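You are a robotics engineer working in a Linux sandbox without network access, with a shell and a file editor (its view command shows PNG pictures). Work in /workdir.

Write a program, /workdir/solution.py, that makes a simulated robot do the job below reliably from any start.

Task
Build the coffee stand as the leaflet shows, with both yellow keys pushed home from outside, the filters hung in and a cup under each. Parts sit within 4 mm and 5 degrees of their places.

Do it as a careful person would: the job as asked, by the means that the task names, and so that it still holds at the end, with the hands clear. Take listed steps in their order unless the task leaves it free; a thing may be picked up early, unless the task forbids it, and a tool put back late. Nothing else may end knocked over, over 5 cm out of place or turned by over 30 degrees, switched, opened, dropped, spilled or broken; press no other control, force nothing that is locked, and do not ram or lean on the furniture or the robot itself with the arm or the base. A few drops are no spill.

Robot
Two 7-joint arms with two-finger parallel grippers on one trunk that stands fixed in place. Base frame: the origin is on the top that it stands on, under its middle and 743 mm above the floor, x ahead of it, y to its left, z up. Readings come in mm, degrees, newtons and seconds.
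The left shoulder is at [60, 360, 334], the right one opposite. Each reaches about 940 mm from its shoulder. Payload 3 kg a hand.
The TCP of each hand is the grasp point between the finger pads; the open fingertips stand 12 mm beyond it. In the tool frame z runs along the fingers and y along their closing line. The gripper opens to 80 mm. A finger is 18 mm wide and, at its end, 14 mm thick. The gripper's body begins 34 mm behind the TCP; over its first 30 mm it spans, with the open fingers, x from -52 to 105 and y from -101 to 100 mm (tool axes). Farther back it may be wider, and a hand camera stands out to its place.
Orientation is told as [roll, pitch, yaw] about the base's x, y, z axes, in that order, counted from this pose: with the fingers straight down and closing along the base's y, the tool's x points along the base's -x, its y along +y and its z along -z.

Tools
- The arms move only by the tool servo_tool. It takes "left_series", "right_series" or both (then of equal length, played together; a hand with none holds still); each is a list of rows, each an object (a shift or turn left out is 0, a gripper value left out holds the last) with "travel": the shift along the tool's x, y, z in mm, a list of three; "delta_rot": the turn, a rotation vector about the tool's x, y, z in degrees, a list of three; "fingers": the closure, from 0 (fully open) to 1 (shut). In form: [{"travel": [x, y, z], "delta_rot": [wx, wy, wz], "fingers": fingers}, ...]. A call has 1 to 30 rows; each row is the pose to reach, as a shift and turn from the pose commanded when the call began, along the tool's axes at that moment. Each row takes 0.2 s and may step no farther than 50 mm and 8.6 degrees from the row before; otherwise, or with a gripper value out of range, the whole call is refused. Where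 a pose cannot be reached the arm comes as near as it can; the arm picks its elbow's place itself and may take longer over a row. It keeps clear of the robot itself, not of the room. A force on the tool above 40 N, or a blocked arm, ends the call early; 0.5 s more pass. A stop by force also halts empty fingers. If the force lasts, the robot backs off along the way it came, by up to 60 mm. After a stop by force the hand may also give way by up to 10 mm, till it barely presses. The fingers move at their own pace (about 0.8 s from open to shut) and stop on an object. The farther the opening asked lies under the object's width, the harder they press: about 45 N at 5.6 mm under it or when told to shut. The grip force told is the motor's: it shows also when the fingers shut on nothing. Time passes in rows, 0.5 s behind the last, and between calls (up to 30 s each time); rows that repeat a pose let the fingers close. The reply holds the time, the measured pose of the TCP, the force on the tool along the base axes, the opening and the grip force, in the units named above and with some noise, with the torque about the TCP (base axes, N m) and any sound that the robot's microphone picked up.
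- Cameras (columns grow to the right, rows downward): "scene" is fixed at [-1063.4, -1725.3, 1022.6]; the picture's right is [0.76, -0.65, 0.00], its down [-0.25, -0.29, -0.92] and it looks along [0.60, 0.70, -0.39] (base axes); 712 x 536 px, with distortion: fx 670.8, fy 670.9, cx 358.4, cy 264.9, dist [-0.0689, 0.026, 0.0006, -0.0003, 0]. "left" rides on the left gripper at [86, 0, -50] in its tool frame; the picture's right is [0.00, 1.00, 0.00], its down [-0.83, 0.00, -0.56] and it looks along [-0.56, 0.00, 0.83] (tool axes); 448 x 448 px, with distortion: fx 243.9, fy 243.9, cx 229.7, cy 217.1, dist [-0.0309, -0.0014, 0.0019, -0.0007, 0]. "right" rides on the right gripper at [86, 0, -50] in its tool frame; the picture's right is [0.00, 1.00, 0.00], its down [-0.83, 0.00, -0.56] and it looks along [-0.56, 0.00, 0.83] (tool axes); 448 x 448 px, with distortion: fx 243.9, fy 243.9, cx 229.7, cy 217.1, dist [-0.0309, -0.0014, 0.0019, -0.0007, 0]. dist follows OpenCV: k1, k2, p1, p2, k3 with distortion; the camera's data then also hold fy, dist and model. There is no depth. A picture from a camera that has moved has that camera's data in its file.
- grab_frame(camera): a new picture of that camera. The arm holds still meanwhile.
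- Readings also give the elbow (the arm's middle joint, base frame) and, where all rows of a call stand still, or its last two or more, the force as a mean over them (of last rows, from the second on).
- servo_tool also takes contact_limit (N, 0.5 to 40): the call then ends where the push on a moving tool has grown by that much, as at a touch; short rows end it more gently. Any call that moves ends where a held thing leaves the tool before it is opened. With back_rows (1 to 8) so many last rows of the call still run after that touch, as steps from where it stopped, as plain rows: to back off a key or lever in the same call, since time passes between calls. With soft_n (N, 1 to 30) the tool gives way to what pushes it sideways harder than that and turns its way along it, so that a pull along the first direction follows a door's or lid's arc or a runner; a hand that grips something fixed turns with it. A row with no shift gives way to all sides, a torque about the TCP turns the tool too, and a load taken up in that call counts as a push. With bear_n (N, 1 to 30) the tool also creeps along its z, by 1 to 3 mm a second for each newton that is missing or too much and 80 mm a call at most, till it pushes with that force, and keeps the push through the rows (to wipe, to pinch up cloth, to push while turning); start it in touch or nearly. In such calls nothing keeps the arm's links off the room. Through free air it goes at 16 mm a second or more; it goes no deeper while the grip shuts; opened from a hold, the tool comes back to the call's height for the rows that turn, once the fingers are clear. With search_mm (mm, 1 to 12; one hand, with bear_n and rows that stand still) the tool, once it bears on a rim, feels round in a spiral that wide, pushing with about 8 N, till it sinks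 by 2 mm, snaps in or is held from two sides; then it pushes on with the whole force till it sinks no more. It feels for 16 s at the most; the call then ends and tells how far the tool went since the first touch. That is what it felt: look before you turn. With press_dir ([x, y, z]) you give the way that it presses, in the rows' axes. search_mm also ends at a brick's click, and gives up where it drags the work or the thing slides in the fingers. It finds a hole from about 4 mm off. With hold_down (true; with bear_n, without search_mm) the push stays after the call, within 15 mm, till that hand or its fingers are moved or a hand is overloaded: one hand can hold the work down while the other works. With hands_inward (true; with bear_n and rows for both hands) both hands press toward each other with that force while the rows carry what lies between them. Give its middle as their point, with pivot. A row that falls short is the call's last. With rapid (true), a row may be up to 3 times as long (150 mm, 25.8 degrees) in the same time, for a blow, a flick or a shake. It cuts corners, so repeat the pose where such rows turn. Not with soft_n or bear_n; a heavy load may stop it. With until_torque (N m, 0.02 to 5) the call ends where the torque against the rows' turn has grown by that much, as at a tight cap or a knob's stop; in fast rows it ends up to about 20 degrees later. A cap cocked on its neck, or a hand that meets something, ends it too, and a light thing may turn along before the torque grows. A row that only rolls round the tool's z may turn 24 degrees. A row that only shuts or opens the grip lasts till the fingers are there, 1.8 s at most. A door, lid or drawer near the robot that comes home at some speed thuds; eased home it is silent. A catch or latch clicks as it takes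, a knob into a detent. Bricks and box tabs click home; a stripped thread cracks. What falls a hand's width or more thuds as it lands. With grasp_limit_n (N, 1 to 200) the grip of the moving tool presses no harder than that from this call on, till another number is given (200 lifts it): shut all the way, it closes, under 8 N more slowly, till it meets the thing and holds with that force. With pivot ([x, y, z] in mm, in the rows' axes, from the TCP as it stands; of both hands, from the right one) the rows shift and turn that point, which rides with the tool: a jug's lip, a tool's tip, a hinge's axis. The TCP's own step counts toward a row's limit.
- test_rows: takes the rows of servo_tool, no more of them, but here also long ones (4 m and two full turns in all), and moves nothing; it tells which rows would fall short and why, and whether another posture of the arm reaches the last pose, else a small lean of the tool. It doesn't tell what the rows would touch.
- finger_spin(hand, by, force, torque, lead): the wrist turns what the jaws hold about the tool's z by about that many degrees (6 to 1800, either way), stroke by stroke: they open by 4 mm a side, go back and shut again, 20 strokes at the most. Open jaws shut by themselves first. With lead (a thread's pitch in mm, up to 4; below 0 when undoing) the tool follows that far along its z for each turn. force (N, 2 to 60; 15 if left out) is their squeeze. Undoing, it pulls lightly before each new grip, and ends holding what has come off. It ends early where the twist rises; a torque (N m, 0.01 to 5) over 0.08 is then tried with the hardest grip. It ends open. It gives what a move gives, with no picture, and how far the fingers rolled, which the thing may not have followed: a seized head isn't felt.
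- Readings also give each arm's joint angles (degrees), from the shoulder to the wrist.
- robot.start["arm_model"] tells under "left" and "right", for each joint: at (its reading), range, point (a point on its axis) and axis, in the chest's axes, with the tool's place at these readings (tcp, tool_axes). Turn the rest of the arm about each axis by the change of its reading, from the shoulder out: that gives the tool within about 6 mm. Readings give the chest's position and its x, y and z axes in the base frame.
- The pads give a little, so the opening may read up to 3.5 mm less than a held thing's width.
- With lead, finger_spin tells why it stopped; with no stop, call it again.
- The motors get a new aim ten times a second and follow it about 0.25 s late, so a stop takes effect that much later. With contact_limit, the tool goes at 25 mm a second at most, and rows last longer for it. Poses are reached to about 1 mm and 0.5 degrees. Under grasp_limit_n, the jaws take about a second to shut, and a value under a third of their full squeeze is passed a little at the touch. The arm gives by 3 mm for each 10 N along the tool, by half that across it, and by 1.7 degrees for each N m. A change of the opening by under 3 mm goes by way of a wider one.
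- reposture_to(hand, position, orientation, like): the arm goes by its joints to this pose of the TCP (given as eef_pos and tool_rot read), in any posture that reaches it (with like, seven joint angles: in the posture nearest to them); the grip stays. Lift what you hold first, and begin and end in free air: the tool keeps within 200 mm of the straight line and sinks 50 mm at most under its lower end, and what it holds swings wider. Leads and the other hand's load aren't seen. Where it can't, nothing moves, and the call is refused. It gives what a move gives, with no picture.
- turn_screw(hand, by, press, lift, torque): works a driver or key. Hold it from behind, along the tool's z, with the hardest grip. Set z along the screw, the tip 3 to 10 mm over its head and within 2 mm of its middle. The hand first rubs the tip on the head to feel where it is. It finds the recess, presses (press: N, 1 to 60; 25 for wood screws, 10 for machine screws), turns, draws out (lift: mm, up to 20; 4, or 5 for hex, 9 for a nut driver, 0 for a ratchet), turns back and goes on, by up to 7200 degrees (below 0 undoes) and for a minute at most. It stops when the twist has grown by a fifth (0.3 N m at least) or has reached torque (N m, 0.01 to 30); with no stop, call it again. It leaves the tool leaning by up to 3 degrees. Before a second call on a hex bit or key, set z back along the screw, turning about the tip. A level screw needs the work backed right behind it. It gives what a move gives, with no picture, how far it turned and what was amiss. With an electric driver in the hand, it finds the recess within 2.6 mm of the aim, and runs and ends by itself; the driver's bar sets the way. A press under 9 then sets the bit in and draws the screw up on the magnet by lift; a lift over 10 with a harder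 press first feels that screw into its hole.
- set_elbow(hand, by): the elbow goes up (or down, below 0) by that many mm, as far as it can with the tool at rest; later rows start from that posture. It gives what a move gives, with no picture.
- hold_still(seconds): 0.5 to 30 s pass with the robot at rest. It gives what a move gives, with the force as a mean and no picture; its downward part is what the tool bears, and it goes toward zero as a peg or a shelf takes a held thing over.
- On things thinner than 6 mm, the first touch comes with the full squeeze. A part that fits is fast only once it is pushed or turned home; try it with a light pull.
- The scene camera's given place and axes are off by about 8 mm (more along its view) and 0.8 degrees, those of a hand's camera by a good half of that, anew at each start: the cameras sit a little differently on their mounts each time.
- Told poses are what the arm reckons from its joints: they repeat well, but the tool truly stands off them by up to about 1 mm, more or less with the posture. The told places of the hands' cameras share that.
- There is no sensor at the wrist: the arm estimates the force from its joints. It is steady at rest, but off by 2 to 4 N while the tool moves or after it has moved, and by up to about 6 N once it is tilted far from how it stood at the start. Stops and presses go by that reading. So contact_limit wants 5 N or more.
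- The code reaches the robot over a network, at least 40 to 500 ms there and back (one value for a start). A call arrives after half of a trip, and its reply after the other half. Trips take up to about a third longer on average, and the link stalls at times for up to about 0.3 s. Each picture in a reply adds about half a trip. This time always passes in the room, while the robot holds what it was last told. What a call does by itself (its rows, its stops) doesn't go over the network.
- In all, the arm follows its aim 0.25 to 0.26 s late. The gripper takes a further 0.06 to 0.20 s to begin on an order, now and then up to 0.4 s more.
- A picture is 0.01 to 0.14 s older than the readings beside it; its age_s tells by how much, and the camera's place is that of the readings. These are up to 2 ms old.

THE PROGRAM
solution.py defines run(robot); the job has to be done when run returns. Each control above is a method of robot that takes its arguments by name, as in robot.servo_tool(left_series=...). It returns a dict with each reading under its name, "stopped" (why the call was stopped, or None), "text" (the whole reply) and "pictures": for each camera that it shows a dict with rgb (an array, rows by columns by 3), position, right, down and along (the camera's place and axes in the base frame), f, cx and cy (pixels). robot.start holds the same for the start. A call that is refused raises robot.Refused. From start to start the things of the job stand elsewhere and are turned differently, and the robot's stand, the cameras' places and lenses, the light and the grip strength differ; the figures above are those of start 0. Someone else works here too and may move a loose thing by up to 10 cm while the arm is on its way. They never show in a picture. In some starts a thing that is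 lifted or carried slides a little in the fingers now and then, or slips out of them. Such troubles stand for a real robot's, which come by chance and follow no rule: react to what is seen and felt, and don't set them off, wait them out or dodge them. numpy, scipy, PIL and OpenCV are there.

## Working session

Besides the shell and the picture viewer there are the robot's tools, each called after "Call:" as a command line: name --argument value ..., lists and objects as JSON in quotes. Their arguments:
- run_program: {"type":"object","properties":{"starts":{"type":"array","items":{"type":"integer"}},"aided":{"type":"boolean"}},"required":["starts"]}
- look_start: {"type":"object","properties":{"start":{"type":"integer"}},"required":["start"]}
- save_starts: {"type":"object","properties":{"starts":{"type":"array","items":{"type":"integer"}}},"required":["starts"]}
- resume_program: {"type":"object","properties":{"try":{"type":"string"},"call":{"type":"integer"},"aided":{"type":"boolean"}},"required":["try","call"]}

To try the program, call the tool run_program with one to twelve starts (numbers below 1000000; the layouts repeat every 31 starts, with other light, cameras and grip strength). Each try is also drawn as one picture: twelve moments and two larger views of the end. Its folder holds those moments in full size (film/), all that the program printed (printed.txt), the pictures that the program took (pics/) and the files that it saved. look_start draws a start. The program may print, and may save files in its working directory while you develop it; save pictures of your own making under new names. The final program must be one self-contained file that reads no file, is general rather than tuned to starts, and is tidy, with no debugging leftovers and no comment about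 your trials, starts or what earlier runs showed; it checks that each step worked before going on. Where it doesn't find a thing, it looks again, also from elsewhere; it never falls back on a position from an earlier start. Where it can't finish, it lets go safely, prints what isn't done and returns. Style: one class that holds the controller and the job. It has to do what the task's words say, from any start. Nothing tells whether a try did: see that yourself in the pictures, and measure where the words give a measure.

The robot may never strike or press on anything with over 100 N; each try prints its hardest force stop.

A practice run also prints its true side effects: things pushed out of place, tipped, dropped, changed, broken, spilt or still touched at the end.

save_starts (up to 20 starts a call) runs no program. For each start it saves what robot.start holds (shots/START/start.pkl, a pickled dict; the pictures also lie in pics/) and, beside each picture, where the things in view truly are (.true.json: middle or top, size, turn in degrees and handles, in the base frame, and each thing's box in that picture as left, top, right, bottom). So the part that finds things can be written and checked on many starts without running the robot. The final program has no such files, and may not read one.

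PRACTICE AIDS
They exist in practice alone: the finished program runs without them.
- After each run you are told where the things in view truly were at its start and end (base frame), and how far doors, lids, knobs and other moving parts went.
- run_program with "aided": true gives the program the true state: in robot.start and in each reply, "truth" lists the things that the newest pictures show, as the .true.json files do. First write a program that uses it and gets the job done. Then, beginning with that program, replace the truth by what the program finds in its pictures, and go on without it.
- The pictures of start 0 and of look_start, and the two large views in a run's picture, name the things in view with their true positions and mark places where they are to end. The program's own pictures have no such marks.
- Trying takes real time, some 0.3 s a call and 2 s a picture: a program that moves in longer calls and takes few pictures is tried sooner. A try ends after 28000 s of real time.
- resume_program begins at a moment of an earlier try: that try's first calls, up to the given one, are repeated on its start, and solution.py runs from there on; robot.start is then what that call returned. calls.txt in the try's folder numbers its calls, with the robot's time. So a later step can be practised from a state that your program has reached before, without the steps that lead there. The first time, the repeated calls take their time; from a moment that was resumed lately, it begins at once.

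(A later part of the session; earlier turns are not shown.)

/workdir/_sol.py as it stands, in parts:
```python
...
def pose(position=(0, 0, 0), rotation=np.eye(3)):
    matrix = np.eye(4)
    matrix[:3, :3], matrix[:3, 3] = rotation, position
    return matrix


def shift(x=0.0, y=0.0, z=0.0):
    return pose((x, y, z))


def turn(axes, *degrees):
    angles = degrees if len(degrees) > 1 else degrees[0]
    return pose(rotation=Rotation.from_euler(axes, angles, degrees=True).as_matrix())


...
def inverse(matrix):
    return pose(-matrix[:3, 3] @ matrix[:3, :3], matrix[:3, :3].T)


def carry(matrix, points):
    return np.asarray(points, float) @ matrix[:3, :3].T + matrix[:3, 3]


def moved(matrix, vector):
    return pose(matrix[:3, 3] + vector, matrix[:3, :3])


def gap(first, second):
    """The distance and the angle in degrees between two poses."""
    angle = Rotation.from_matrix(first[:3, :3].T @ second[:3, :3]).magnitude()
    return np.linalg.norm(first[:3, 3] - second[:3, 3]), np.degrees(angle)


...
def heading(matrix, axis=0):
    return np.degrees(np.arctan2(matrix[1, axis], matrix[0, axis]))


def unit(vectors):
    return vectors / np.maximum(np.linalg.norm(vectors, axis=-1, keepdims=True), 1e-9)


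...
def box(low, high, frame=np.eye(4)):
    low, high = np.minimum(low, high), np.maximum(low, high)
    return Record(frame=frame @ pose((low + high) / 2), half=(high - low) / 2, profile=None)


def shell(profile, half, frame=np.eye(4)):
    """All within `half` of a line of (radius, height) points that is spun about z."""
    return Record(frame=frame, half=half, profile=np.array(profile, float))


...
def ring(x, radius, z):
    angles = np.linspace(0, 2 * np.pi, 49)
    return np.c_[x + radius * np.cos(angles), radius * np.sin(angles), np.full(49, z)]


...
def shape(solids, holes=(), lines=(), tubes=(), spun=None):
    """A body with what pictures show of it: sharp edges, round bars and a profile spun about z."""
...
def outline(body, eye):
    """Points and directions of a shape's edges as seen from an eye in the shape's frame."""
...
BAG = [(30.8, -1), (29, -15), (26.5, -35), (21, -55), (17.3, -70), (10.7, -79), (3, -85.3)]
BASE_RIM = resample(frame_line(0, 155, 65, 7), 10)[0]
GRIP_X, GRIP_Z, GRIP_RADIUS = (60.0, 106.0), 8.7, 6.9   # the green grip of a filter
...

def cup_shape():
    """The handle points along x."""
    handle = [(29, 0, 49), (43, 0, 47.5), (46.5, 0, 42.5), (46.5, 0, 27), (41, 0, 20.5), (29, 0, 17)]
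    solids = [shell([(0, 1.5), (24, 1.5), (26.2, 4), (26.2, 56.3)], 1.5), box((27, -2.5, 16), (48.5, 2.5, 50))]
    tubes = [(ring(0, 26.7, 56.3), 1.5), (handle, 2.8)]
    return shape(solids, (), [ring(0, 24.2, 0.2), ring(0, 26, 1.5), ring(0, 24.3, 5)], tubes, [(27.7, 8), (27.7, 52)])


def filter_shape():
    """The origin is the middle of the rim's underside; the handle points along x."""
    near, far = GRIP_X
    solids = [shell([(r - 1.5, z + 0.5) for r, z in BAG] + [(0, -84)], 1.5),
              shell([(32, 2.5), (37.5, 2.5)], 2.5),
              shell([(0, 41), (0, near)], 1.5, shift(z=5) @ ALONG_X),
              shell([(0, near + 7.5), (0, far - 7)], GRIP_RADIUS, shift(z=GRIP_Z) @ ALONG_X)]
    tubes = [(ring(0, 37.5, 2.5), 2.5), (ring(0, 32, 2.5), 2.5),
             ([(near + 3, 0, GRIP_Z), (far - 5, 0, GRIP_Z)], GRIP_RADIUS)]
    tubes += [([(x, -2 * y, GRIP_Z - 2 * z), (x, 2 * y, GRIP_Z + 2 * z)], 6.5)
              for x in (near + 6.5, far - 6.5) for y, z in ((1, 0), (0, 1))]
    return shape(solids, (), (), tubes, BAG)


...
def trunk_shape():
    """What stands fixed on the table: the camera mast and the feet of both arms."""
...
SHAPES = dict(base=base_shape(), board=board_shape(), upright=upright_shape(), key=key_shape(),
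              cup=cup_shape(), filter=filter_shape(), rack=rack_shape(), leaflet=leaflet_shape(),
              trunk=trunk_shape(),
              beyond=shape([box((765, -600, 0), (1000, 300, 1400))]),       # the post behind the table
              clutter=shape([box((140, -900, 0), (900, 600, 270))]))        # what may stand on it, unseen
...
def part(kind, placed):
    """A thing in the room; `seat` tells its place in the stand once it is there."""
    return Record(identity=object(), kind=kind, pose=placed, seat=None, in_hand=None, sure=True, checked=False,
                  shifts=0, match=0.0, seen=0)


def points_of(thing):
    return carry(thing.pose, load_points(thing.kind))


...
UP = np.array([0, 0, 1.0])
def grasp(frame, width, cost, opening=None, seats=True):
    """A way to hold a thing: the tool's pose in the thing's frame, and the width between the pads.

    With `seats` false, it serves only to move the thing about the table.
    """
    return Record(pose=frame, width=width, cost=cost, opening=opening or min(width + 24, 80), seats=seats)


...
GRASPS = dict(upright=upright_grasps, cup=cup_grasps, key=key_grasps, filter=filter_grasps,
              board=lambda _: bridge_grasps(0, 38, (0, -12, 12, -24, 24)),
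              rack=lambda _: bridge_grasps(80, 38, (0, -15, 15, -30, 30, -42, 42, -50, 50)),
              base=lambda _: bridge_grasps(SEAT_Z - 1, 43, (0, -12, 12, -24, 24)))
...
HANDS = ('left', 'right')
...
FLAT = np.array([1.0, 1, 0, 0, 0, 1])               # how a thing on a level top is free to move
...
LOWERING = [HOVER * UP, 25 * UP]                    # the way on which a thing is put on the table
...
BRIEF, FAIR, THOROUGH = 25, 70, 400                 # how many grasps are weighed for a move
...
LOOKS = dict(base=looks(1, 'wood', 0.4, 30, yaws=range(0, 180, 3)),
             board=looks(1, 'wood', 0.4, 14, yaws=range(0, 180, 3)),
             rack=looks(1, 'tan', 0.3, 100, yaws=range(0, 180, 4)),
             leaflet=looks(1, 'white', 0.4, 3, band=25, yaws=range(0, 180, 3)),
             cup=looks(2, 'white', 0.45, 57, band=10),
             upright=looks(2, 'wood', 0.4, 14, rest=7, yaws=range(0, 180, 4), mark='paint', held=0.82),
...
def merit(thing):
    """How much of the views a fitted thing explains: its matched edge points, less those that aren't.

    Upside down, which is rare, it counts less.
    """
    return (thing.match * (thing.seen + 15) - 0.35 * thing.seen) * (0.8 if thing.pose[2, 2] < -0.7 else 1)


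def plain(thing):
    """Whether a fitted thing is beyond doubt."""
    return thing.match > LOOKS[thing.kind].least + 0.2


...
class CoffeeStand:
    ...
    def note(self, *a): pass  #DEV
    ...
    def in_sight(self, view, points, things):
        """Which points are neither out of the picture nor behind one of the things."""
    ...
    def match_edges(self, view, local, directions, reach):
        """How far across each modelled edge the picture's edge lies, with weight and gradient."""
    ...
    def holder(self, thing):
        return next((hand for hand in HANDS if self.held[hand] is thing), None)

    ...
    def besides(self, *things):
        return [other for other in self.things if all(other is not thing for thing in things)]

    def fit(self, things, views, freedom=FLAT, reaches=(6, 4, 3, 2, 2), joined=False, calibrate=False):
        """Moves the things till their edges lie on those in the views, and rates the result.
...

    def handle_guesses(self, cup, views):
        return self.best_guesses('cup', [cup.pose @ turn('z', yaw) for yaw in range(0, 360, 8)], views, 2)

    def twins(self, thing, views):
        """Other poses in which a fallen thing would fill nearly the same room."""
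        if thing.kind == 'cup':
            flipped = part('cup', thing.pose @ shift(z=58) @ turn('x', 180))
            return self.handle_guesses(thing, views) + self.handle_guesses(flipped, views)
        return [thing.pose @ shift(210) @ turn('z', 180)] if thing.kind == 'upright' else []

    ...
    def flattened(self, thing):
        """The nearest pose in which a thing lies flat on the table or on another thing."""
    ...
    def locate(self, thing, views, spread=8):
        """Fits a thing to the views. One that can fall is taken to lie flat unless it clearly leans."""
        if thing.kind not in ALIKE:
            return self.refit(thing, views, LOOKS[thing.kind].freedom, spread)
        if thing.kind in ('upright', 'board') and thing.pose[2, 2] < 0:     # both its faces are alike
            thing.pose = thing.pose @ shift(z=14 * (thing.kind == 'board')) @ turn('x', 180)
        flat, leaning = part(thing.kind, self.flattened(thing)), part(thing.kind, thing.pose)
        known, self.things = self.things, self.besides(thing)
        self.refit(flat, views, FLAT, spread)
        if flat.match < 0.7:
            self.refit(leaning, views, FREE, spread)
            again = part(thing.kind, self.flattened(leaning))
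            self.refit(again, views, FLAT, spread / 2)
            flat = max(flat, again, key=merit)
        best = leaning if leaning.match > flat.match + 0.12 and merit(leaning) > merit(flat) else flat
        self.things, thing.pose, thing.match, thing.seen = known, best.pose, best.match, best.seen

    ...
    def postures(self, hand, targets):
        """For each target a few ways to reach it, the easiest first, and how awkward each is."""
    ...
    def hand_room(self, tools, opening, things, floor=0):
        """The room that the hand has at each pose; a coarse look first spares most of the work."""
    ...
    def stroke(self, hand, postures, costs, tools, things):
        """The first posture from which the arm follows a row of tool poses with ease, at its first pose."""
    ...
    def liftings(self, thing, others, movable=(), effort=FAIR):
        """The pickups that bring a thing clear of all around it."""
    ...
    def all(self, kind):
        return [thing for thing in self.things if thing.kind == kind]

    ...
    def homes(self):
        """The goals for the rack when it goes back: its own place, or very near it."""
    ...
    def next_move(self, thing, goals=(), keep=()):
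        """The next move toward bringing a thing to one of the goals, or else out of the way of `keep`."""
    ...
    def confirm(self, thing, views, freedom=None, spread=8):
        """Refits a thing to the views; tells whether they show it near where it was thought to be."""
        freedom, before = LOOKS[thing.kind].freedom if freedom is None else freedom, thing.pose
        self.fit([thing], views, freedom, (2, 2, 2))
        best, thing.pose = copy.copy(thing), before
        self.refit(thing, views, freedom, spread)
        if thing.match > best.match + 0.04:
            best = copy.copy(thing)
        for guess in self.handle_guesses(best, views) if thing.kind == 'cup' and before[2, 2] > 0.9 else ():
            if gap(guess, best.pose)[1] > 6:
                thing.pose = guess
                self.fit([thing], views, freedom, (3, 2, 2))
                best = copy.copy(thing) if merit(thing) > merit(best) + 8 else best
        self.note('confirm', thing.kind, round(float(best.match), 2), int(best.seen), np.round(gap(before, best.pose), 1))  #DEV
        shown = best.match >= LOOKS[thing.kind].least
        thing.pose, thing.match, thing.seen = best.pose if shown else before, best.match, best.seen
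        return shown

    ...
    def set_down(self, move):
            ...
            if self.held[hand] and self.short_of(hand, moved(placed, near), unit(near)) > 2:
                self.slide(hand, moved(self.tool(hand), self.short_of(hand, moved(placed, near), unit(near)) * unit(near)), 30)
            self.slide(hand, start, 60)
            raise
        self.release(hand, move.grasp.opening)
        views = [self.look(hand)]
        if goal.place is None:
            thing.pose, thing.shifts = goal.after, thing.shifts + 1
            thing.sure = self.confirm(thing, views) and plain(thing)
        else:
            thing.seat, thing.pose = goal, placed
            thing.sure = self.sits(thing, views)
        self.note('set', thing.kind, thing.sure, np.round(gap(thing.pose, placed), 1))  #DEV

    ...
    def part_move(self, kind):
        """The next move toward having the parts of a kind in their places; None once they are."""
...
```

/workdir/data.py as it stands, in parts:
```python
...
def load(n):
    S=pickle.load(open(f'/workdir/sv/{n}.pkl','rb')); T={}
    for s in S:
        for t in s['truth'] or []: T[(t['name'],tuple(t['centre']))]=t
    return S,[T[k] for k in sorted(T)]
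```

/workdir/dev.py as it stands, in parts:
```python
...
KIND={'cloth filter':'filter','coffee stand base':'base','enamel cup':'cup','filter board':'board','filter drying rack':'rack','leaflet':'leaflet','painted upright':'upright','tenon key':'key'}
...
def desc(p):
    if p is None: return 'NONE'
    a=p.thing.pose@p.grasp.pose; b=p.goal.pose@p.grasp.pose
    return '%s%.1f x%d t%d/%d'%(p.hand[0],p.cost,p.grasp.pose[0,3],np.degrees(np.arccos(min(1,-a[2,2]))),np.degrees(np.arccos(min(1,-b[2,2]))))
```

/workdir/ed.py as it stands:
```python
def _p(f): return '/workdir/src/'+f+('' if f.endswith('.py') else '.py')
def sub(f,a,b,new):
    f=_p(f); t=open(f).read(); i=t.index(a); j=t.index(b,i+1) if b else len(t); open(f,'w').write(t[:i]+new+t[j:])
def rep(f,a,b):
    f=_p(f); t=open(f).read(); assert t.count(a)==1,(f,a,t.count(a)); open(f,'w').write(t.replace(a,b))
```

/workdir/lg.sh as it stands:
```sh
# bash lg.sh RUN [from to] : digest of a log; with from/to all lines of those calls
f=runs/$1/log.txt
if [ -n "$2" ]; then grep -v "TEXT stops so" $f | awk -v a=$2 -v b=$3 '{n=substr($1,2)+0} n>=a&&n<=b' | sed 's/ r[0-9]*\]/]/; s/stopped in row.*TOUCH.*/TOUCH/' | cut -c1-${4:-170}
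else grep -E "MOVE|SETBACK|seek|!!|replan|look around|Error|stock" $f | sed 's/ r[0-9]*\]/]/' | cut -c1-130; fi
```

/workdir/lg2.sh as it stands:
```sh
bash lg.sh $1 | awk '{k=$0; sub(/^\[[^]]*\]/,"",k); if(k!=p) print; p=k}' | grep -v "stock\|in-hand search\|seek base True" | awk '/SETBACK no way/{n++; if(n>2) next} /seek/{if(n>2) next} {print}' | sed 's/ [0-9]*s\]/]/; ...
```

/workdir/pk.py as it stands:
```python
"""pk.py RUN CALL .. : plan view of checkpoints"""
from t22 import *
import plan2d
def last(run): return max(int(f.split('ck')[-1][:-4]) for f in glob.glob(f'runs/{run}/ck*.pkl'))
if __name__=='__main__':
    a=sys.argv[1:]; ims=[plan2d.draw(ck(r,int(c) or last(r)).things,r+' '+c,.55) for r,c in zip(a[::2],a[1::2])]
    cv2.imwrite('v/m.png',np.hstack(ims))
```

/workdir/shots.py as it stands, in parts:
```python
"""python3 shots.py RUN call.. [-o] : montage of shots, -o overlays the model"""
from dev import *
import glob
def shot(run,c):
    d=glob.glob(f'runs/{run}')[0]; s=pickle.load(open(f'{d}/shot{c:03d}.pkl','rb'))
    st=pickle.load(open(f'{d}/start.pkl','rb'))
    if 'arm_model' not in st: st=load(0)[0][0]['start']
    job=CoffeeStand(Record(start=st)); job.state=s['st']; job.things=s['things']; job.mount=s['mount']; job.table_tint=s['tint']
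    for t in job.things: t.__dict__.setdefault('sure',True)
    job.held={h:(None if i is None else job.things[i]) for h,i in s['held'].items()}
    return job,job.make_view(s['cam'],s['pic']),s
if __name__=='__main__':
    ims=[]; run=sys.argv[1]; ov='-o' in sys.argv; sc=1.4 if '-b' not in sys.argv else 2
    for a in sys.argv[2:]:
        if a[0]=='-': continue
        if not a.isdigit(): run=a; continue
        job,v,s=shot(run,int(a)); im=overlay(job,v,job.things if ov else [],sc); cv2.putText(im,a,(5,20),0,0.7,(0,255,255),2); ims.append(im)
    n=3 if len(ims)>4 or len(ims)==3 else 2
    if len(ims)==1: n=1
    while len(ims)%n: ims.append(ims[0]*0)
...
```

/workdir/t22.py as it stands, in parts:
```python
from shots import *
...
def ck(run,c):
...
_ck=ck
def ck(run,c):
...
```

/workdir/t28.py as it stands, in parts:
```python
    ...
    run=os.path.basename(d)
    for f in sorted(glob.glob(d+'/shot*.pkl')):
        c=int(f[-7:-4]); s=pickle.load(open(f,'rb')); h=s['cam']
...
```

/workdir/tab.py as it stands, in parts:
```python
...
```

View /workdir/v/m.png

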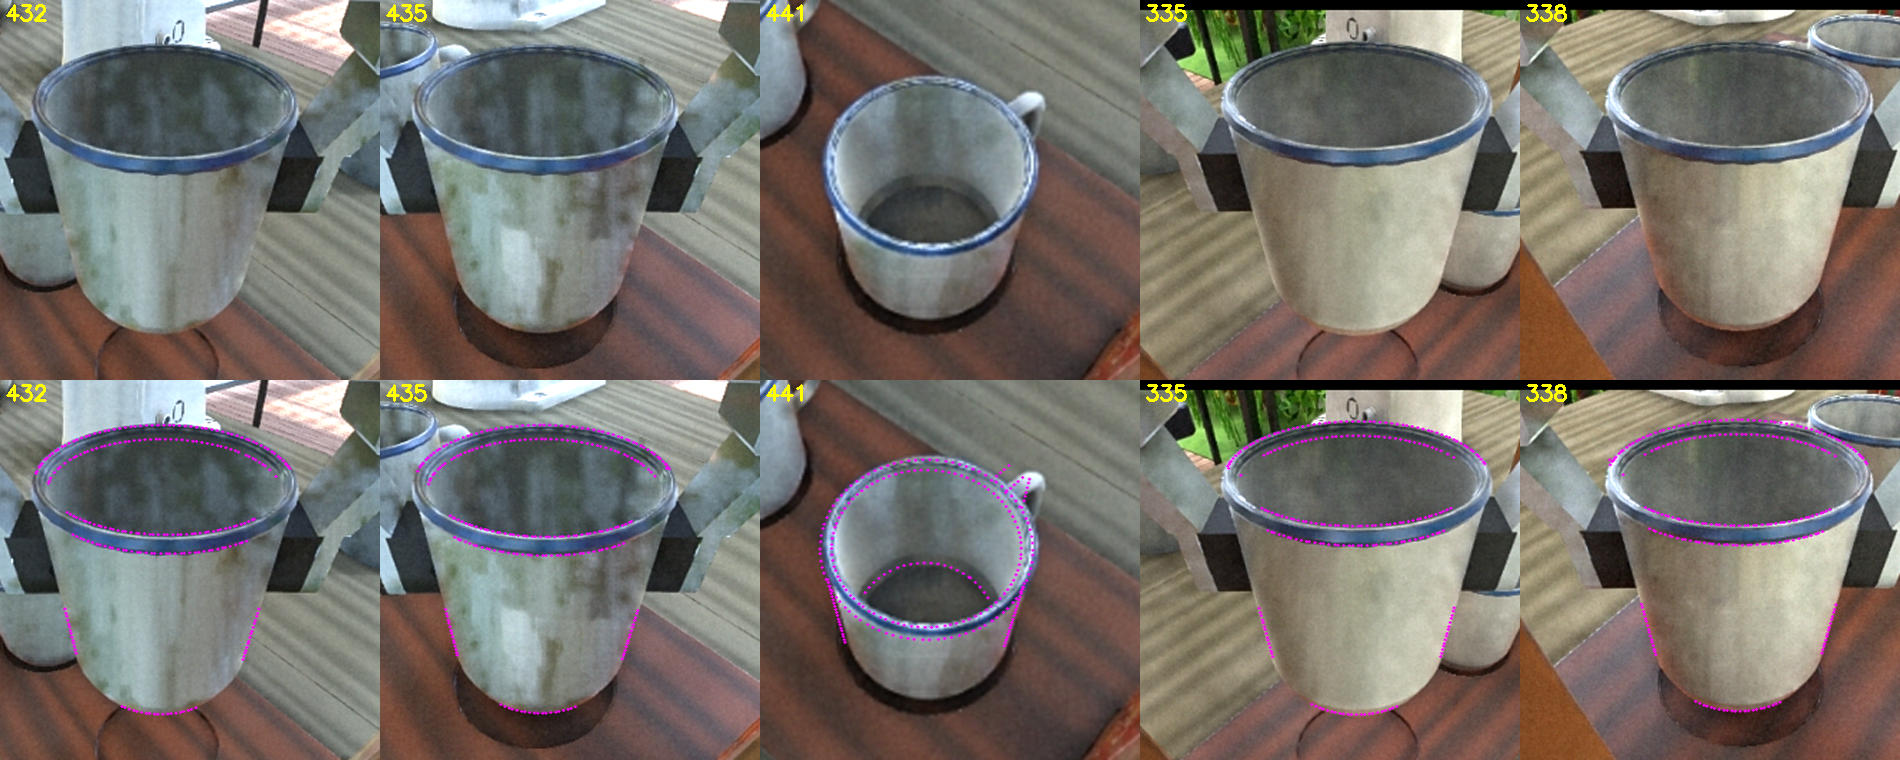

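```bash
cd /workdir; cp -r src /tmp/src_ctx9a; python3 - <<'E'
from ed import *
sub('10_shapes','def cup_shape','def filter_shape','''def cup_shape():
    """The handle points along x."""
    solids = [shell([(0, 1.5), (24, 1.5), (26.2, 4), (26.2, 56.3)], 1.5), box((27, -2.5, 16), (48.5, 2.5, 50))]
    tubes = [(ring(0, 26.7, 56.3), 1.5), (HANDLE, 2.8)]
    return shape(solids, (), [ring(0, 24.2, 0.2), ring(0, 26, 1.5), ring(0, 24.3, 5)], tubes, [(27.7, 8), (27.7, 52)])


''')
rep('10_shapes','BASE_RIM =','HANDLE = [(29, 0, 49), (43, 0, 47.5), (46.5, 0, 42.5), (46.5, 0, 27), (41, 0, 20.5), (29, 0, 17)]    # of a cup\nBASE_RIM =')
rep('10_shapes',"trunk=trunk_shape(),","trunk=trunk_shape(), bowl=shape(cup_shape().solids[:1]),\n              handle=shape(cup_shape().solids[1:], tubes=[(HANDLE, 2.8)]),")
rep('40_find','''    def handle_guesses(self, cup, views):
''','''    def handle_ratings(self, cup, views):
        """How well the views show a cup's handle at each turn of the cup, two degrees apart."""
        turns = cup.pose @ np.array([turn('z', yaw) for yaw in range(0, 360, 2)])
        ratings, others = np.zeros(len(turns)), [part('bowl', cup.pose)] + self.besides(cup)
        for view in views:
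            camera = self.camera(view)
            edges = np.array([outline(SHAPES['handle'], carry(inverse(placed), camera[:3, 3])) for placed in turns])[:, :, ::4]
            directions = (edges[:, 1] @ turns[:, :3, :3].transpose(0, 2, 1)).reshape(-1, 3)
            points = (edges[:, 0] @ turns[:, :3, :3].transpose(0, 2, 1) + cup.pose[:3, 3]).reshape(-1, 3)
            seen = self.in_sight(view, points, others) & (np.abs((unit(points - camera[:3, 3]) * directions).sum(1)) < 0.93)
            if seen.any():
                local = carry(inverse(camera), points[seen])
                error, strength, _ = self.match_edges(view, local, directions[seen] @ camera[:3, :3], 2)
                shown = strength * np.exp(-(error / np.maximum(1, 220 / local[:, 2])) ** 2) - 0.3
                ratings += np.bincount(np.flatnonzero(seen) // edges.shape[2], shown, len(turns))
        return ratings

    def handle_guesses(self, cup, views):
''')
E
cat > t30.py <<'E'
"""cup handle estimates against the truth"""
from shots import *
import os
E=[]
for d in sorted(sum((glob.glob('runs/'+g) for g in sys.argv[1:]),[])):
    run=os.path.basename(d)
    for f in sorted(glob.glob(d+'/shot*.pkl')):
        c=int(f[-7:-4]); s=pickle.load(open(f,'rb')); h=s['cam']
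        if s['held'][h] is not None or not s['truth']: continue
        job,v,s=shot(run,c)
        for x in s['truth']:
            if KIND[x['name']]!='cup' or x['tilt']>3 or not job.all('cup'): continue
            P=pose([*x['centre'][:2],x['centre'][2]-29])@turn('z',x['yaw'])@shift(-11.5)
            dist=np.linalg.norm(P[:3,3]-job.camera(v)[:3,3])
            if dist>260 or not job.in_sight(v,carry(P,[(0,0,60)]),[t for t in job.things if t.kind!='cup'])[0]: continue
            t=min(job.all('cup'),key=lambda t:np.linalg.norm(t.pose[:3,3]-P[:3,3])); t.pose=P@shift(.7,-.7,0)
            job.fit([t],[v],FLAT*(np.arange(6)<3),(3,2,2))
            if t.match<.5: continue
            t0=time.time(); r=job.handle_ratings(t,[v]); y=(np.arange(180)*2+180)%360-180; i=r.argmax()
            near=np.abs(y)<=14; j=np.where(near,r,-99).argmax()
            print(run[2:].replace('start',''),c,'d%.0f m%.2f'%(dist,t.match),'best',y[i],'%.1f'%r[i],'near',y[j],'%.1f'%r[j],'at0 %.1f'%r[0],'far %.1f'%r[~near].max(),'%.2fs'%(time.time()-t0),'!!' if abs(y[i])>3 else '')
E
python3 t30.py '017_start3*' '017_start5[46]' | cut -c1-100
```

```text
7_33 57 d177 m0.53 best 4 10.4 near 4 10.4 at0 -6.4 far -1.5 0.10s !!
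7_33 127 d205 m0.56 best 2 3.8 near 2 3.8 at0 2.4 far 1.8 0.07s 
7_33 143 d204 m0.70 best 0 5.2 near 0 5.2 at0 5.2 far -8.7 0.06s 
7_33 302 d201 m0.79 best 0 12.3 near 0 12.3 at0 12.3 far -3.1 0.06s 
7_33 321 d201 m0.67 best 0 12.1 near 0 12.1 at0 12.1 far 2.4 0.06s 
7_33 328 d206 m0.76 best 0 12.6 near 0 12.6 at0 12.6 far -1.8 0.07s 
7_33 345 d234 m0.65 best 2 22.6 near 2 22.6 at0 4.3 far 2.6 0.06s 
7_33 345 d206 m0.75 best 0 11.3 near 0 11.3 at0 11.3 far -0.4 0.07s 
7_35 60 d198 m0.61 best 0 23.4 near 0 23.4 at0 23.4 far 2.0 0.07s 
7_35 75 d197 m0.68 best 0 22.5 near 0 22.5 at0 22.5 far -0.1 0.07s 
7_35 103 d202 m0.69 best 0 16.5 near 0 16.5 at0 16.5 far -6.0 0.06s 
7_35 118 d203 m0.78 best 0 18.0 near 0 18.0 at0 18.0 far -6.2 0.06s 
7_35 396 d197 m0.64 best 0 28.2 near 0 28.2 at0 28.2 far -0.6 0.07s 
7_35 414 d197 m0.52 best 0 12.7 near 0 12.7 at0 12.7 far 2.3 0.07s 
7_35 423 d199 m0.55 best 0 10.7 near 0 10.7 at0 10.7 far -0.1 0.08s 
7_35 441 d200 m0.82 best 0 13.1 near 0 13.1 at0 13.1 far 1.9 0.07s 
7_54 39 d191 m0.84 best 0 20.2 near 0 20.2 at0 20.2 far 1.1 0.07s 
7_54 226 d202 m0.71 best 0 26.2 near 0 26.2 at0 26.2 far 2.8 0.08s 
7_54 242 d202 m0.50 best 2 18.5 near 2 18.5 at0 7.1 far -2.7 0.07s 
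7_54 348 d202 m0.59 best 0 15.6 near 0 15.6 at0 15.6 far 3.0 0.07s 
7_54 354 d199 m0.85 best 0 28.0 near 0 28.0 at0 28.0 far 4.8 0.07s 
7_54 372 d199 m0.62 best 0 30.4 near 0 30.4 at0 30.4 far 0.9 0.07s 
7_56 39 d162 m0.82 best 0 12.8 near 0 12.8 at0 12.8 far -1.2 0.06s 
7_56 79 d244 m0.70 best 0 10.5 near 0 10.5 at0 10.5 far -4.4 0.06s 
7_56 264 d209 m0.80 best 0 20.6 near 0 20.6 at0 20.6 far 2.5 0.06s 
7_56 282 d208 m0.77 best 0 24.3 near 0 24.3 at0 24.3 far -1.6 0.07s 
7_56 289 d202 m0.72 best 0 14.2 near 0 14.2 at0 14.2 far 0.2 0.07s 
7_56 309 d200 m0.68 best 0 12.5 near 0 12.5 at0 12.5 far -6.0 0.07s 
7_56 323 d197 m0.78 best 0 11.0 near 0 11.0 at0 11.0 far -0.6 0.07s 
7_56 344 d197 m0.84 best 0 7.1 near 0 7.1 at0 7.1 far 2.9 0.07s 
7_56 344 d253 m0.77 best 2 15.9 near 2 15.9 at0 11.5 far 4.4 0.08s 
```

```bash
cd /workdir; python3 - <<'E'
from ed import *
sub('40_find','    def handle_guesses','    def twins','''    def handle_guesses(self, cup, views):
        """The two likeliest poses of a cup whose body is known."""
        ratings, yaws = self.handle_ratings(cup, views), np.arange(0, 360, 2)
        first = yaws[np.argmax(ratings)]
        second = yaws[np.argmax(np.where(np.cos(np.radians(yaws - first)) < 0.96, ratings, -np.inf))]
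        return [cup.pose @ turn('z', yaw) for yaw in (first, second)]

''')
sub('80_look',"        for guess in self.handle_guesses(best, views)","        self.note('confirm'",'''        if thing.kind == 'cup' and not self.holder(thing):
            thing.pose = best.pose
            ratings = self.handle_ratings(thing, views)
            if ratings.max() > max(ratings[0] + 3, 5):
                thing.pose = thing.pose @ turn('z', 2 * np.argmax(ratings))
                self.fit([thing], views, freedom, (2, 2))
                best = copy.copy(thing)
''')
rep('80_look',"shown = best.match >= LOOKS[thing.kind].least\n","shown = best.match >= LOOKS[thing.kind].least and points_of(best)[:, 2].min() > -6\n")
rep('40_find',"        best = leaning if leaning.match > flat.match + 0.12 and merit(leaning) > merit(flat) else flat\n",
"""        leans = np.any(np.greater(gap(leaning.pose, self.flattened(leaning)), (5, 4))) and points_of(leaning)[:, 2].min() > -5
        best = leaning if leans and leaning.match > flat.match + 0.12 and merit(leaning) > merit(flat) else flat
""")
rep('85_hands',"thing.sure = self.confirm(thing, views) and plain(thing)\n","thing.sure = self.confirm(thing, views) and plain(thing) and np.all(np.less(gap(thing.pose, goal.after), (12, 10)))\n")
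E
cat t5.py all5.sh; grep -n "leaflet" tab.py | head; python3 tab.py 0 4 9 20 | cut -c1-200 | head -60
```

```text
from dev import *
ns=[int(a) for a in sys.argv[1:]] or range(31)
for n in ns:
    job,V,T=mk(n); job.chatty=len(ns)==1; t0=time.time(); job.calibrate(V)
    for kind in LOOKS:
        job.things += job.detect(kind, V, job.missing(kind)) if job.missing(kind) else []
    print(n,'%.0fs'%(time.time()-t0),compare(job,T),'keys',[round(float(k.match),2) for k in job.all('key')],flush=True)
if len(ns)==1: mont([overlay(job,V[i],job.things,1.4) for i in (0,1,3,5,6,7)],'v/a.png',3)
export OMP_NUM_THREADS=1 OPENBLAS_NUM_THREADS=1; (python3 t5.py $(seq 0 15) > v/o1.txt & sleep 2; python3 t5.py $(seq 16 30) > v/o2.txt; wait); cat v/o1.txt v/o2.txt | awk 'NF>2'
2:ab={'cloth filter':'F','coffee stand base':'B','enamel cup':'C','filter board':'D','filter drying rack':'R','leaflet':'L','painted upright':'U','tenon key':'K'}
0 F(188,-346,70|-156 t84) F(400,-533,17|35 t72) B(163,-92|89) C(349,-215|21) D(333,151|-1) L(633,-120|-88) U(209,260|7) U(253,-325|-7) K(440,263|-163) K(478,-212|-173)
4 F(379,-461,19|12 t45) F(454,-636,17|31 t72) B(216,-190|-89) C(352,-143|-13) C(417,-257|66) D(315,48|3) L(589,-200|-90) U(240,-404|-8) U(269,180|1) K(329,-55|-99) K(443,-135|-7)
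9 F(115,-570,17|-50 t72) F(406,-522,17|-119 t72) B(250,-107|-97) C(423,-153|-92) C(480,-49|165) D(313,148|-3) R(261,-471|-95) L(642,-100|-89) U(275,-362|-5) U(324,288|13) K(389,9|-145) K(448,-332|116)
20 F(361,-581,17|-24 t63) F(425,-358,17|170 t72) B(266,-183|-90) C(417,-126|10) C(442,-230|-73) D(372,57|1) R(319,-506|-89) L(641,-179|-90) U(221,168|-6) U(321,-396|1) K(161,-430|7) K(514,-48|-77)
```

```bash
cd /workdir; grep -h REFUSED runs/01[5-9]_*/log.txt | sed 's/.*REFUSED//' | cut -c1-200 | sort | uniq -c | sort -rn | head -12; for r in runs/017_*; do echo $r $(grep -c REFUSED $r/log.txt) $(grep -c MOVE $r/log.txt) $(tail -1 $r/log.txt | cut -c1-30); done; bash lg2.sh 017_start33
```

```text
     57  it found no way there; nothing moved
      1  it found no way there; nothing moved [ 62.  25.  15. 120. -11.  48.  -1.] [ 67.  25.  13. 120. -10.  48.  -2.] [163. 168. 103.]
      1  it found no way there; nothing moved [ 62.  25.  14. 120. -10.  48.  -1.] [ 65.  25.  13. 120. -10.  48.  -2.] [182. 164. 103.]
runs/017_start33 5 27 [652 1044s r1999] repos l dq
runs/017_start35 4 27 [689 1177s r2081] TEXT ha
runs/017_start40 0 9 [419 620s r1151] repos l dq=
runs/017_start44 0 29 [787 1581s r2425] repos l dq
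runs/017_start51 0 19 [650 993s r1820] repos r dq=
runs/017_start54 2 24 [731 1344s r2366] repos l dq
runs/017_start56 19 26 [741 1230s r2200] repos r dq
runs/017_start59 0 28 [791 1468s r2470] repos r dq
[33] MOVE board right to rest [532.1 185.2 0. ] cost 4.9 w 38
[53] MOVE key right to rest [ 398.6 -770.6 0. ] cost 5.4 w 16
[74] MOVE key right to rest [503.7 -10.1 0. ] cost 6.9 w 20
[98] MOVE base left to rest [309.4 1.1 0. ] cost 0.2 w 43
[112] SETBACK the fingers did not find what they were to hold
[125] MOVE cup right to rest [ 626.9 -747.7 0. ] cost 5.0 w 55.5
[143] MOVE base left to rest [330.3 -32.9 -0. ] cost 0.6 w 43
[168] MOVE rack right to rest [303. 354.5 0. ] cost 7.2 w 38
[189] MOVE upright right to rest [ 430.5 -401. 7. ] cost 8.6 w 50
[192] !! stopped right [ 24.7 23.1 32.1 108.7 -9.8 37.4 -43.7] [ 74.7 23.1 4.8 126.9 -45.4 28. -77.5
[194] !! stopped right [ 20.1 2.5 35.1 129.7 7.5 34.2 -54.5] [ 74.7 23.1 4.8 126.9 -45.4 28. -77.5]
[196] !! stopped right [ 24. 1.5 38.2 120.8 4.2 43.2 -44.4] [ 74.7 23.1 4.8 126.9 -45.4 28. -77.5]
[198] !! stopped right [ 30.9 -7.3 -2.4 101.3 -18.2 19.1 -47.6] [ 74.7 23.1 4.8 126.9 -45.4 28. -77.
[198] SETBACK no free way for the right arm
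[198] MOVE upright right to rest [220.2 188.4 7. ] cost 8.6 w 50
[217] MOVE upright right to -1 True [ 332.3 -157.2 10. ] cost 2.2 w 50
[242] MOVE upright left to rest [ 70.6 -58.6 7. ] cost 9.8 w 50
[258] !! stopped left [ 37.5 -2.4 26.2 157.3 -74.5 8.1 -69.2] [ 6.7 14.3 40.2 159.5 -104.5 -14.6 -15
[269] MOVE upright right to 1 True [331.3 92.8 10. ] cost 2.7 w 50
[295] MOVE cup right to 1 True [331.6 19.8 27. ] cost 0.6 w 55.5
[321] MOVE cup right to -1 True [332. -84.2 27. ] cost 1.5 w 55.5
[345] MOVE board left to -1 True [331.8 -32.2 200. ] cost 0.3 w 38
[370] MOVE key right to 1 True [331.3 99.8 214. ] cost 0.3 w 16
[397] MOVE key right to rest [578.8 109.7 0. ] cost 5.7 w 20
[418] MOVE key left to -1 True [ 332.3 -164.2 214. ] cost 0.2 w 16
[455] seek key True [ 332.3 -157.2 225. ] [-0. 0. 1.] 0.86 True
[455] MOVE key right pinch cost 0.2 w 34
[464] MOVE key left pinch cost 0.2 w 34
[476] MOVE filter right to -1 False [332. -84.2 214. ] cost 5.6 w 13.5
[503] MOVE filter left to -1 True [332. -84.2 214. ] cost 0.6 w 13.5
[532] MOVE filter right to rest [ 598.4 -615.4 37.5] cost 10.3 w 13.5
[566] seek filter True [ 614. -655.2 16.3] [-0.3 0.9 0.3] 0.7 False
[566] MOVE filter right to 1 False [331.6 19.8 214. ] cost 5.5 w 13.5
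[592] MOVE filter right to 1 True [331.6 19.8 214. ] cost 0.6 w 13.5
[599] replan
[599] MOVE filter right to 1 True [331.6 19.8 214. ] cost 0.8 w 13.5
[608] SETBACK the hand met something on its way in
[622] seek filter True [364.6 19.9 178.6] [-0. -0. 1.] 0.66 True
[622] MOVE filter left to 1 True [331.6 19.8 214. ] cost 0.7 w 13.5
[650] SETBACK no way to put the rack back
```

```bash
cd /workdir; python3 pk.py 017_start33 0
```

```text
(no output)
```

View /workdir/v/m.png

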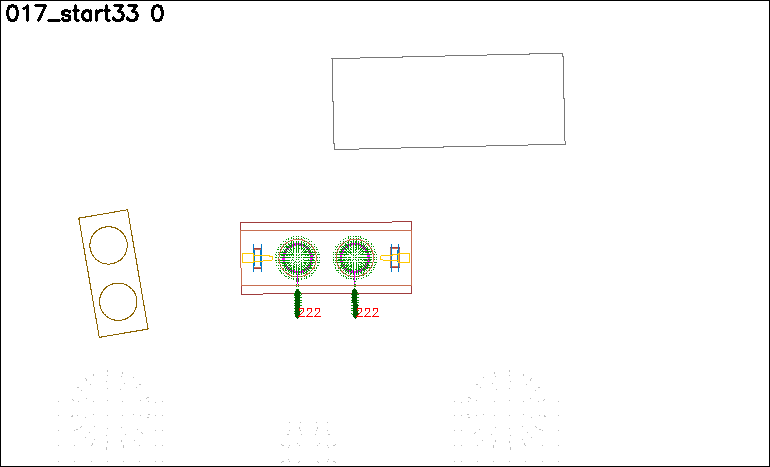

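```bash
cd /workdir; cat > t31.py <<'E'
from pk import *
import warnings; warnings.simplefilter('ignore')
job=ck('017_start33',last('017_start33')); r=job.all('rack')[0]
print('home',job.rack_home[:3,3],heading(job.rack_home),'now',r.pose[:3,3],heading(r.pose), [np.degrees(d).round() for a in job.arms.values() for d in a.dead_ends])
H=job.homes(); print(len(H))
others=job.besides(r)
P=job.liftings(r,others,[],THOROUGH); print([(p.hand[0],round(p.cost,1),p.taking() is not None,int(np.degrees(np.arcsin(p.grasp.pose[0,2]+p.grasp.pose[1,2])))) for p in P])
for g in GRASPS['rack'](UP):
    tools=[h.pose@g.pose for h in H]
    out=[]
    for hand in HANDS:
        q,c=job.postures(hand,tools); ok=c[:,0]<np.inf
        st=[job.stroke(hand,q[i],c[i],[moved(tools[i],w) for w in LOWERING]+[tools[i]],others) is not None for i in np.flatnonzero(ok)]
        out.append((hand[0],int(ok.sum()),sum(st)))
    print(g.pose[:3,2].round(2),g.pose[:3,0].round(1),(job.hand_room(tools,60,others)>.5).sum(),out)
t0=time.time(); m=job.next_move(r,H); print(m and desc(m),time.time()-t0)
E
python3 t31.py
```

```text
home [ 313.19 -564.78    0.  ] -3.3600492891190856 now [303.51 354.72  -0.  ] 9.735115568416132 [array([ 75.,  23.,   5., 127., -45.,  28., -77.])]
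39
[('r', np.float64(0.3), False, 0), ('r', np.float64(0.6), False, 15), ('r', np.float64(1.1), False, 30), ('r', np.float64(1.2), False, 0), ('r', np.float64(1.4), False, 14), ('r', np.float64(1.5), False, 42), ('r', np.float64(1.6), False, 42), ('r', np.float64(2.0), False, 29), ('l', np.float64(2.7), False, 0), ('r', np.float64(2.9), False, -14), ('l', np.float64(3.0), False, -15), ('l', np.float64(3.0), False, -14), ('l', np.float64(3.3), False, 15), ('r', np.float64(4.3), False, -15)]
[ 0.  0. -1.] [-0. -1. -0.] 39 [('l', 0, 0), ('r', 32, 0)]
[-0. -0. -1.] [ 0.  1. -0.] 39 [('l', 0, 0), ('r', 36, 0)]
[ 0.    0.26 -0.97] [-0.  -1.  -0.3] 39 [('l', 0, 0), ('r', 39, 29)]
[ 0.    0.26 -0.97] [0.  1.  0.3] 39 [('l', 0, 0), ('r', 39, 30)]
[-0.   -0.26 -0.97] [-0.  -1.   0.3] 39 [('l', 0, 0), ('r', 19, 0)]
[-0.   -0.26 -0.97] [ 0.   1.  -0.3] 39 [('l', 0, 0), ('r', 38, 0)]
[ 0.    0.5  -0.87] [-0.  -0.9 -0.5] 39 [('l', 0, 0), ('r', 39, 39)]
[ 0.    0.5  -0.87] [0.  0.9 0.5] 39 [('l', 0, 0), ('r', 39, 39)]
[-0.   -0.5  -0.87] [-0.  -0.9  0.5] 39 [('l', 0, 0), ('r', 26, 0)]
[-0.   -0.5  -0.87] [ 0.   0.9 -0.5] 39 [('l', 0, 0), ('r', 30, 1)]
[ 0.    0.67 -0.74] [-0.  -0.7 -0.7] 39 [('l', 0, 0), ('r', 39, 39)]
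[ 0.    0.67 -0.74] [0.  0.7 0.7] 39 [('l', 0, 0), ('r', 39, 39)]
[-0.   -0.67 -0.74] [-0.  -0.7  0.7] 39 [('l', 0, 0), ('r', 19, 2)]
[-0.   -0.67 -0.74] [ 0.   0.7 -0.7] 39 [('l', 0, 0), ('r', 24, 0)]
[ 0.    0.77 -0.64] [-0.  -0.6 -0.8] 39 [('l', 0, 0), ('r', 39, 39)]
[ 0.    0.77 -0.64] [0.  0.6 0.8] 39 [('l', 0, 0), ('r', 39, 39)]
[-0.   -0.77 -0.64] [-0.  -0.6  0.8] 39 [('l', 0, 0), ('r', 21, 2)]
[-0.   -0.77 -0.64] [ 0.   0.6 -0.8] 39 [('l', 0, 0), ('r', 31, 0)]
None 0.8306741714477539
```

```bash
cd /workdir; cat > t32.py <<'E'
from pk import *
import warnings; warnings.simplefilter('ignore')
job=ck('017_start33',168); r=job.all('rack')[0]
for t in job.things: t.sure=True
on=job.onward
def onward(thing,rest):
    c=on(thing,rest); print('  onward',thing.kind,rest.pose[:2,3].round(),round(heading(rest.pose)),round(rest.cost,1),c); return c
job.onward=onward
rs=job.rests
def rests(*a,**k):
    x=rs(*a,**k); print('rests',a[0].kind,len(x),[(int(g.pose[0,3]),int(g.pose[1,3])) for g in x[:45]] if a[0].kind=='rack' else ''); return x
job.rests=rests
m=job.part_move('upright'); print(m.thing.kind,desc(m))
E
python3 t32.py | grep -v "onward [^r]"; python3 pk.py 017_start33 33 017_start33 168
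```

```text
Traceback (most recent call last):
  File "/workdir/t32.py", line 3, in <module>
    job=ck('017_start33',168); r=job.all('rack')[0]
  File "/workdir/t22.py", line 17, in ck
    job=_ck(run,c)
  File "/workdir/t22.py", line 6, in ck
    job=CoffeeStand.__new__(CoffeeStand); vars(job).update(pickle.load(open(f'runs/{run}/ck{c}.pkl','rb'))); return job
                                                                       ~~~~^^^^^^^^^^^^^^^^^^^^^^^^^^^^^^
FileNotFoundError: [Errno 2] No such file or directory: 'runs/017_start33/ck168.pkl'
Traceback (most recent call last):
  File "/workdir/pk.py", line 6, in <module>
    a=sys.argv[1:]; ims=[plan2d.draw(ck(r,int(c) or last(r)).things,r+' '+c,.55) for r,c in zip(a[::2],a[1::2])]
                                     ~~^^^^^^^^^^^^^^^^^^^^^
  File "/workdir/t22.py", line 17, in ck
    job=_ck(run,c)
  File "/workdir/t22.py", line 6, in ck
    job=CoffeeStand.__new__(CoffeeStand); vars(job).update(pickle.load(open(f'runs/{run}/ck{c}.pkl','rb'))); return job
                                                                       ~~~~^^^^^^^^^^^^^^^^^^^^^^^^^^^^^^
FileNotFoundError: [Errno 2] No such file or directory: 'runs/017_start33/ck33.pkl'
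```

View /workdir/v/m.png

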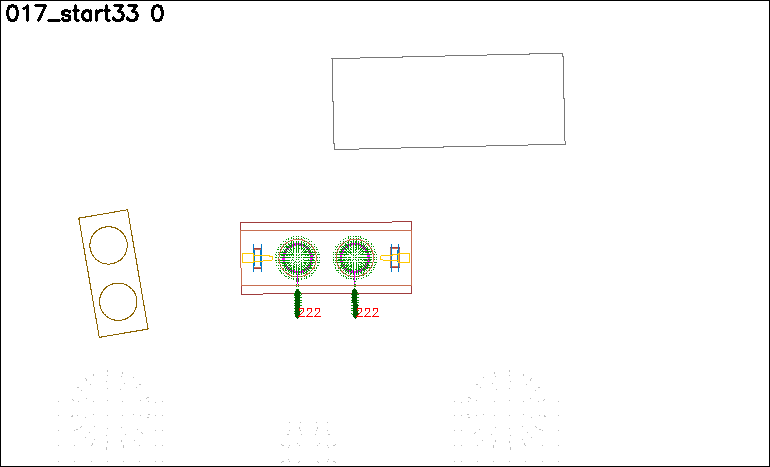

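```bash
cd /workdir; ls runs/017_start33 | grep ck | sed 's/ck//; s/.pkl//' | sort -n | head -12 | tr '\n' ' '; python3 - <<'E'
t=open('/workdir/t22.py').read()
t+='''def ck(run,c):
    cs=sorted(int(f.split('ck')[-1][:-4]) for f in glob.glob(f'runs/{run}/ck*.pkl')); c=max([x for x in cs if x<=c] or cs[:1])
    job=_ck(run,c)
    for a in job.arms.values(): a.__dict__.setdefault('dead_ends',[])
    return job
'''
open('/workdir/t22.py','w').write(t)
E
python3 t32.py | grep -v "onward [^r]"; python3 pk.py 017_start33 53 017_start33 168
```

```text
0 53 74 98 112 143 158 189 198 217 242 269 rests rack 1 [(532, -688)]
  onward rack [ 532. -689.] 20 2.2 1.3368405714313334
rack r7.2 x0 t30/29
```

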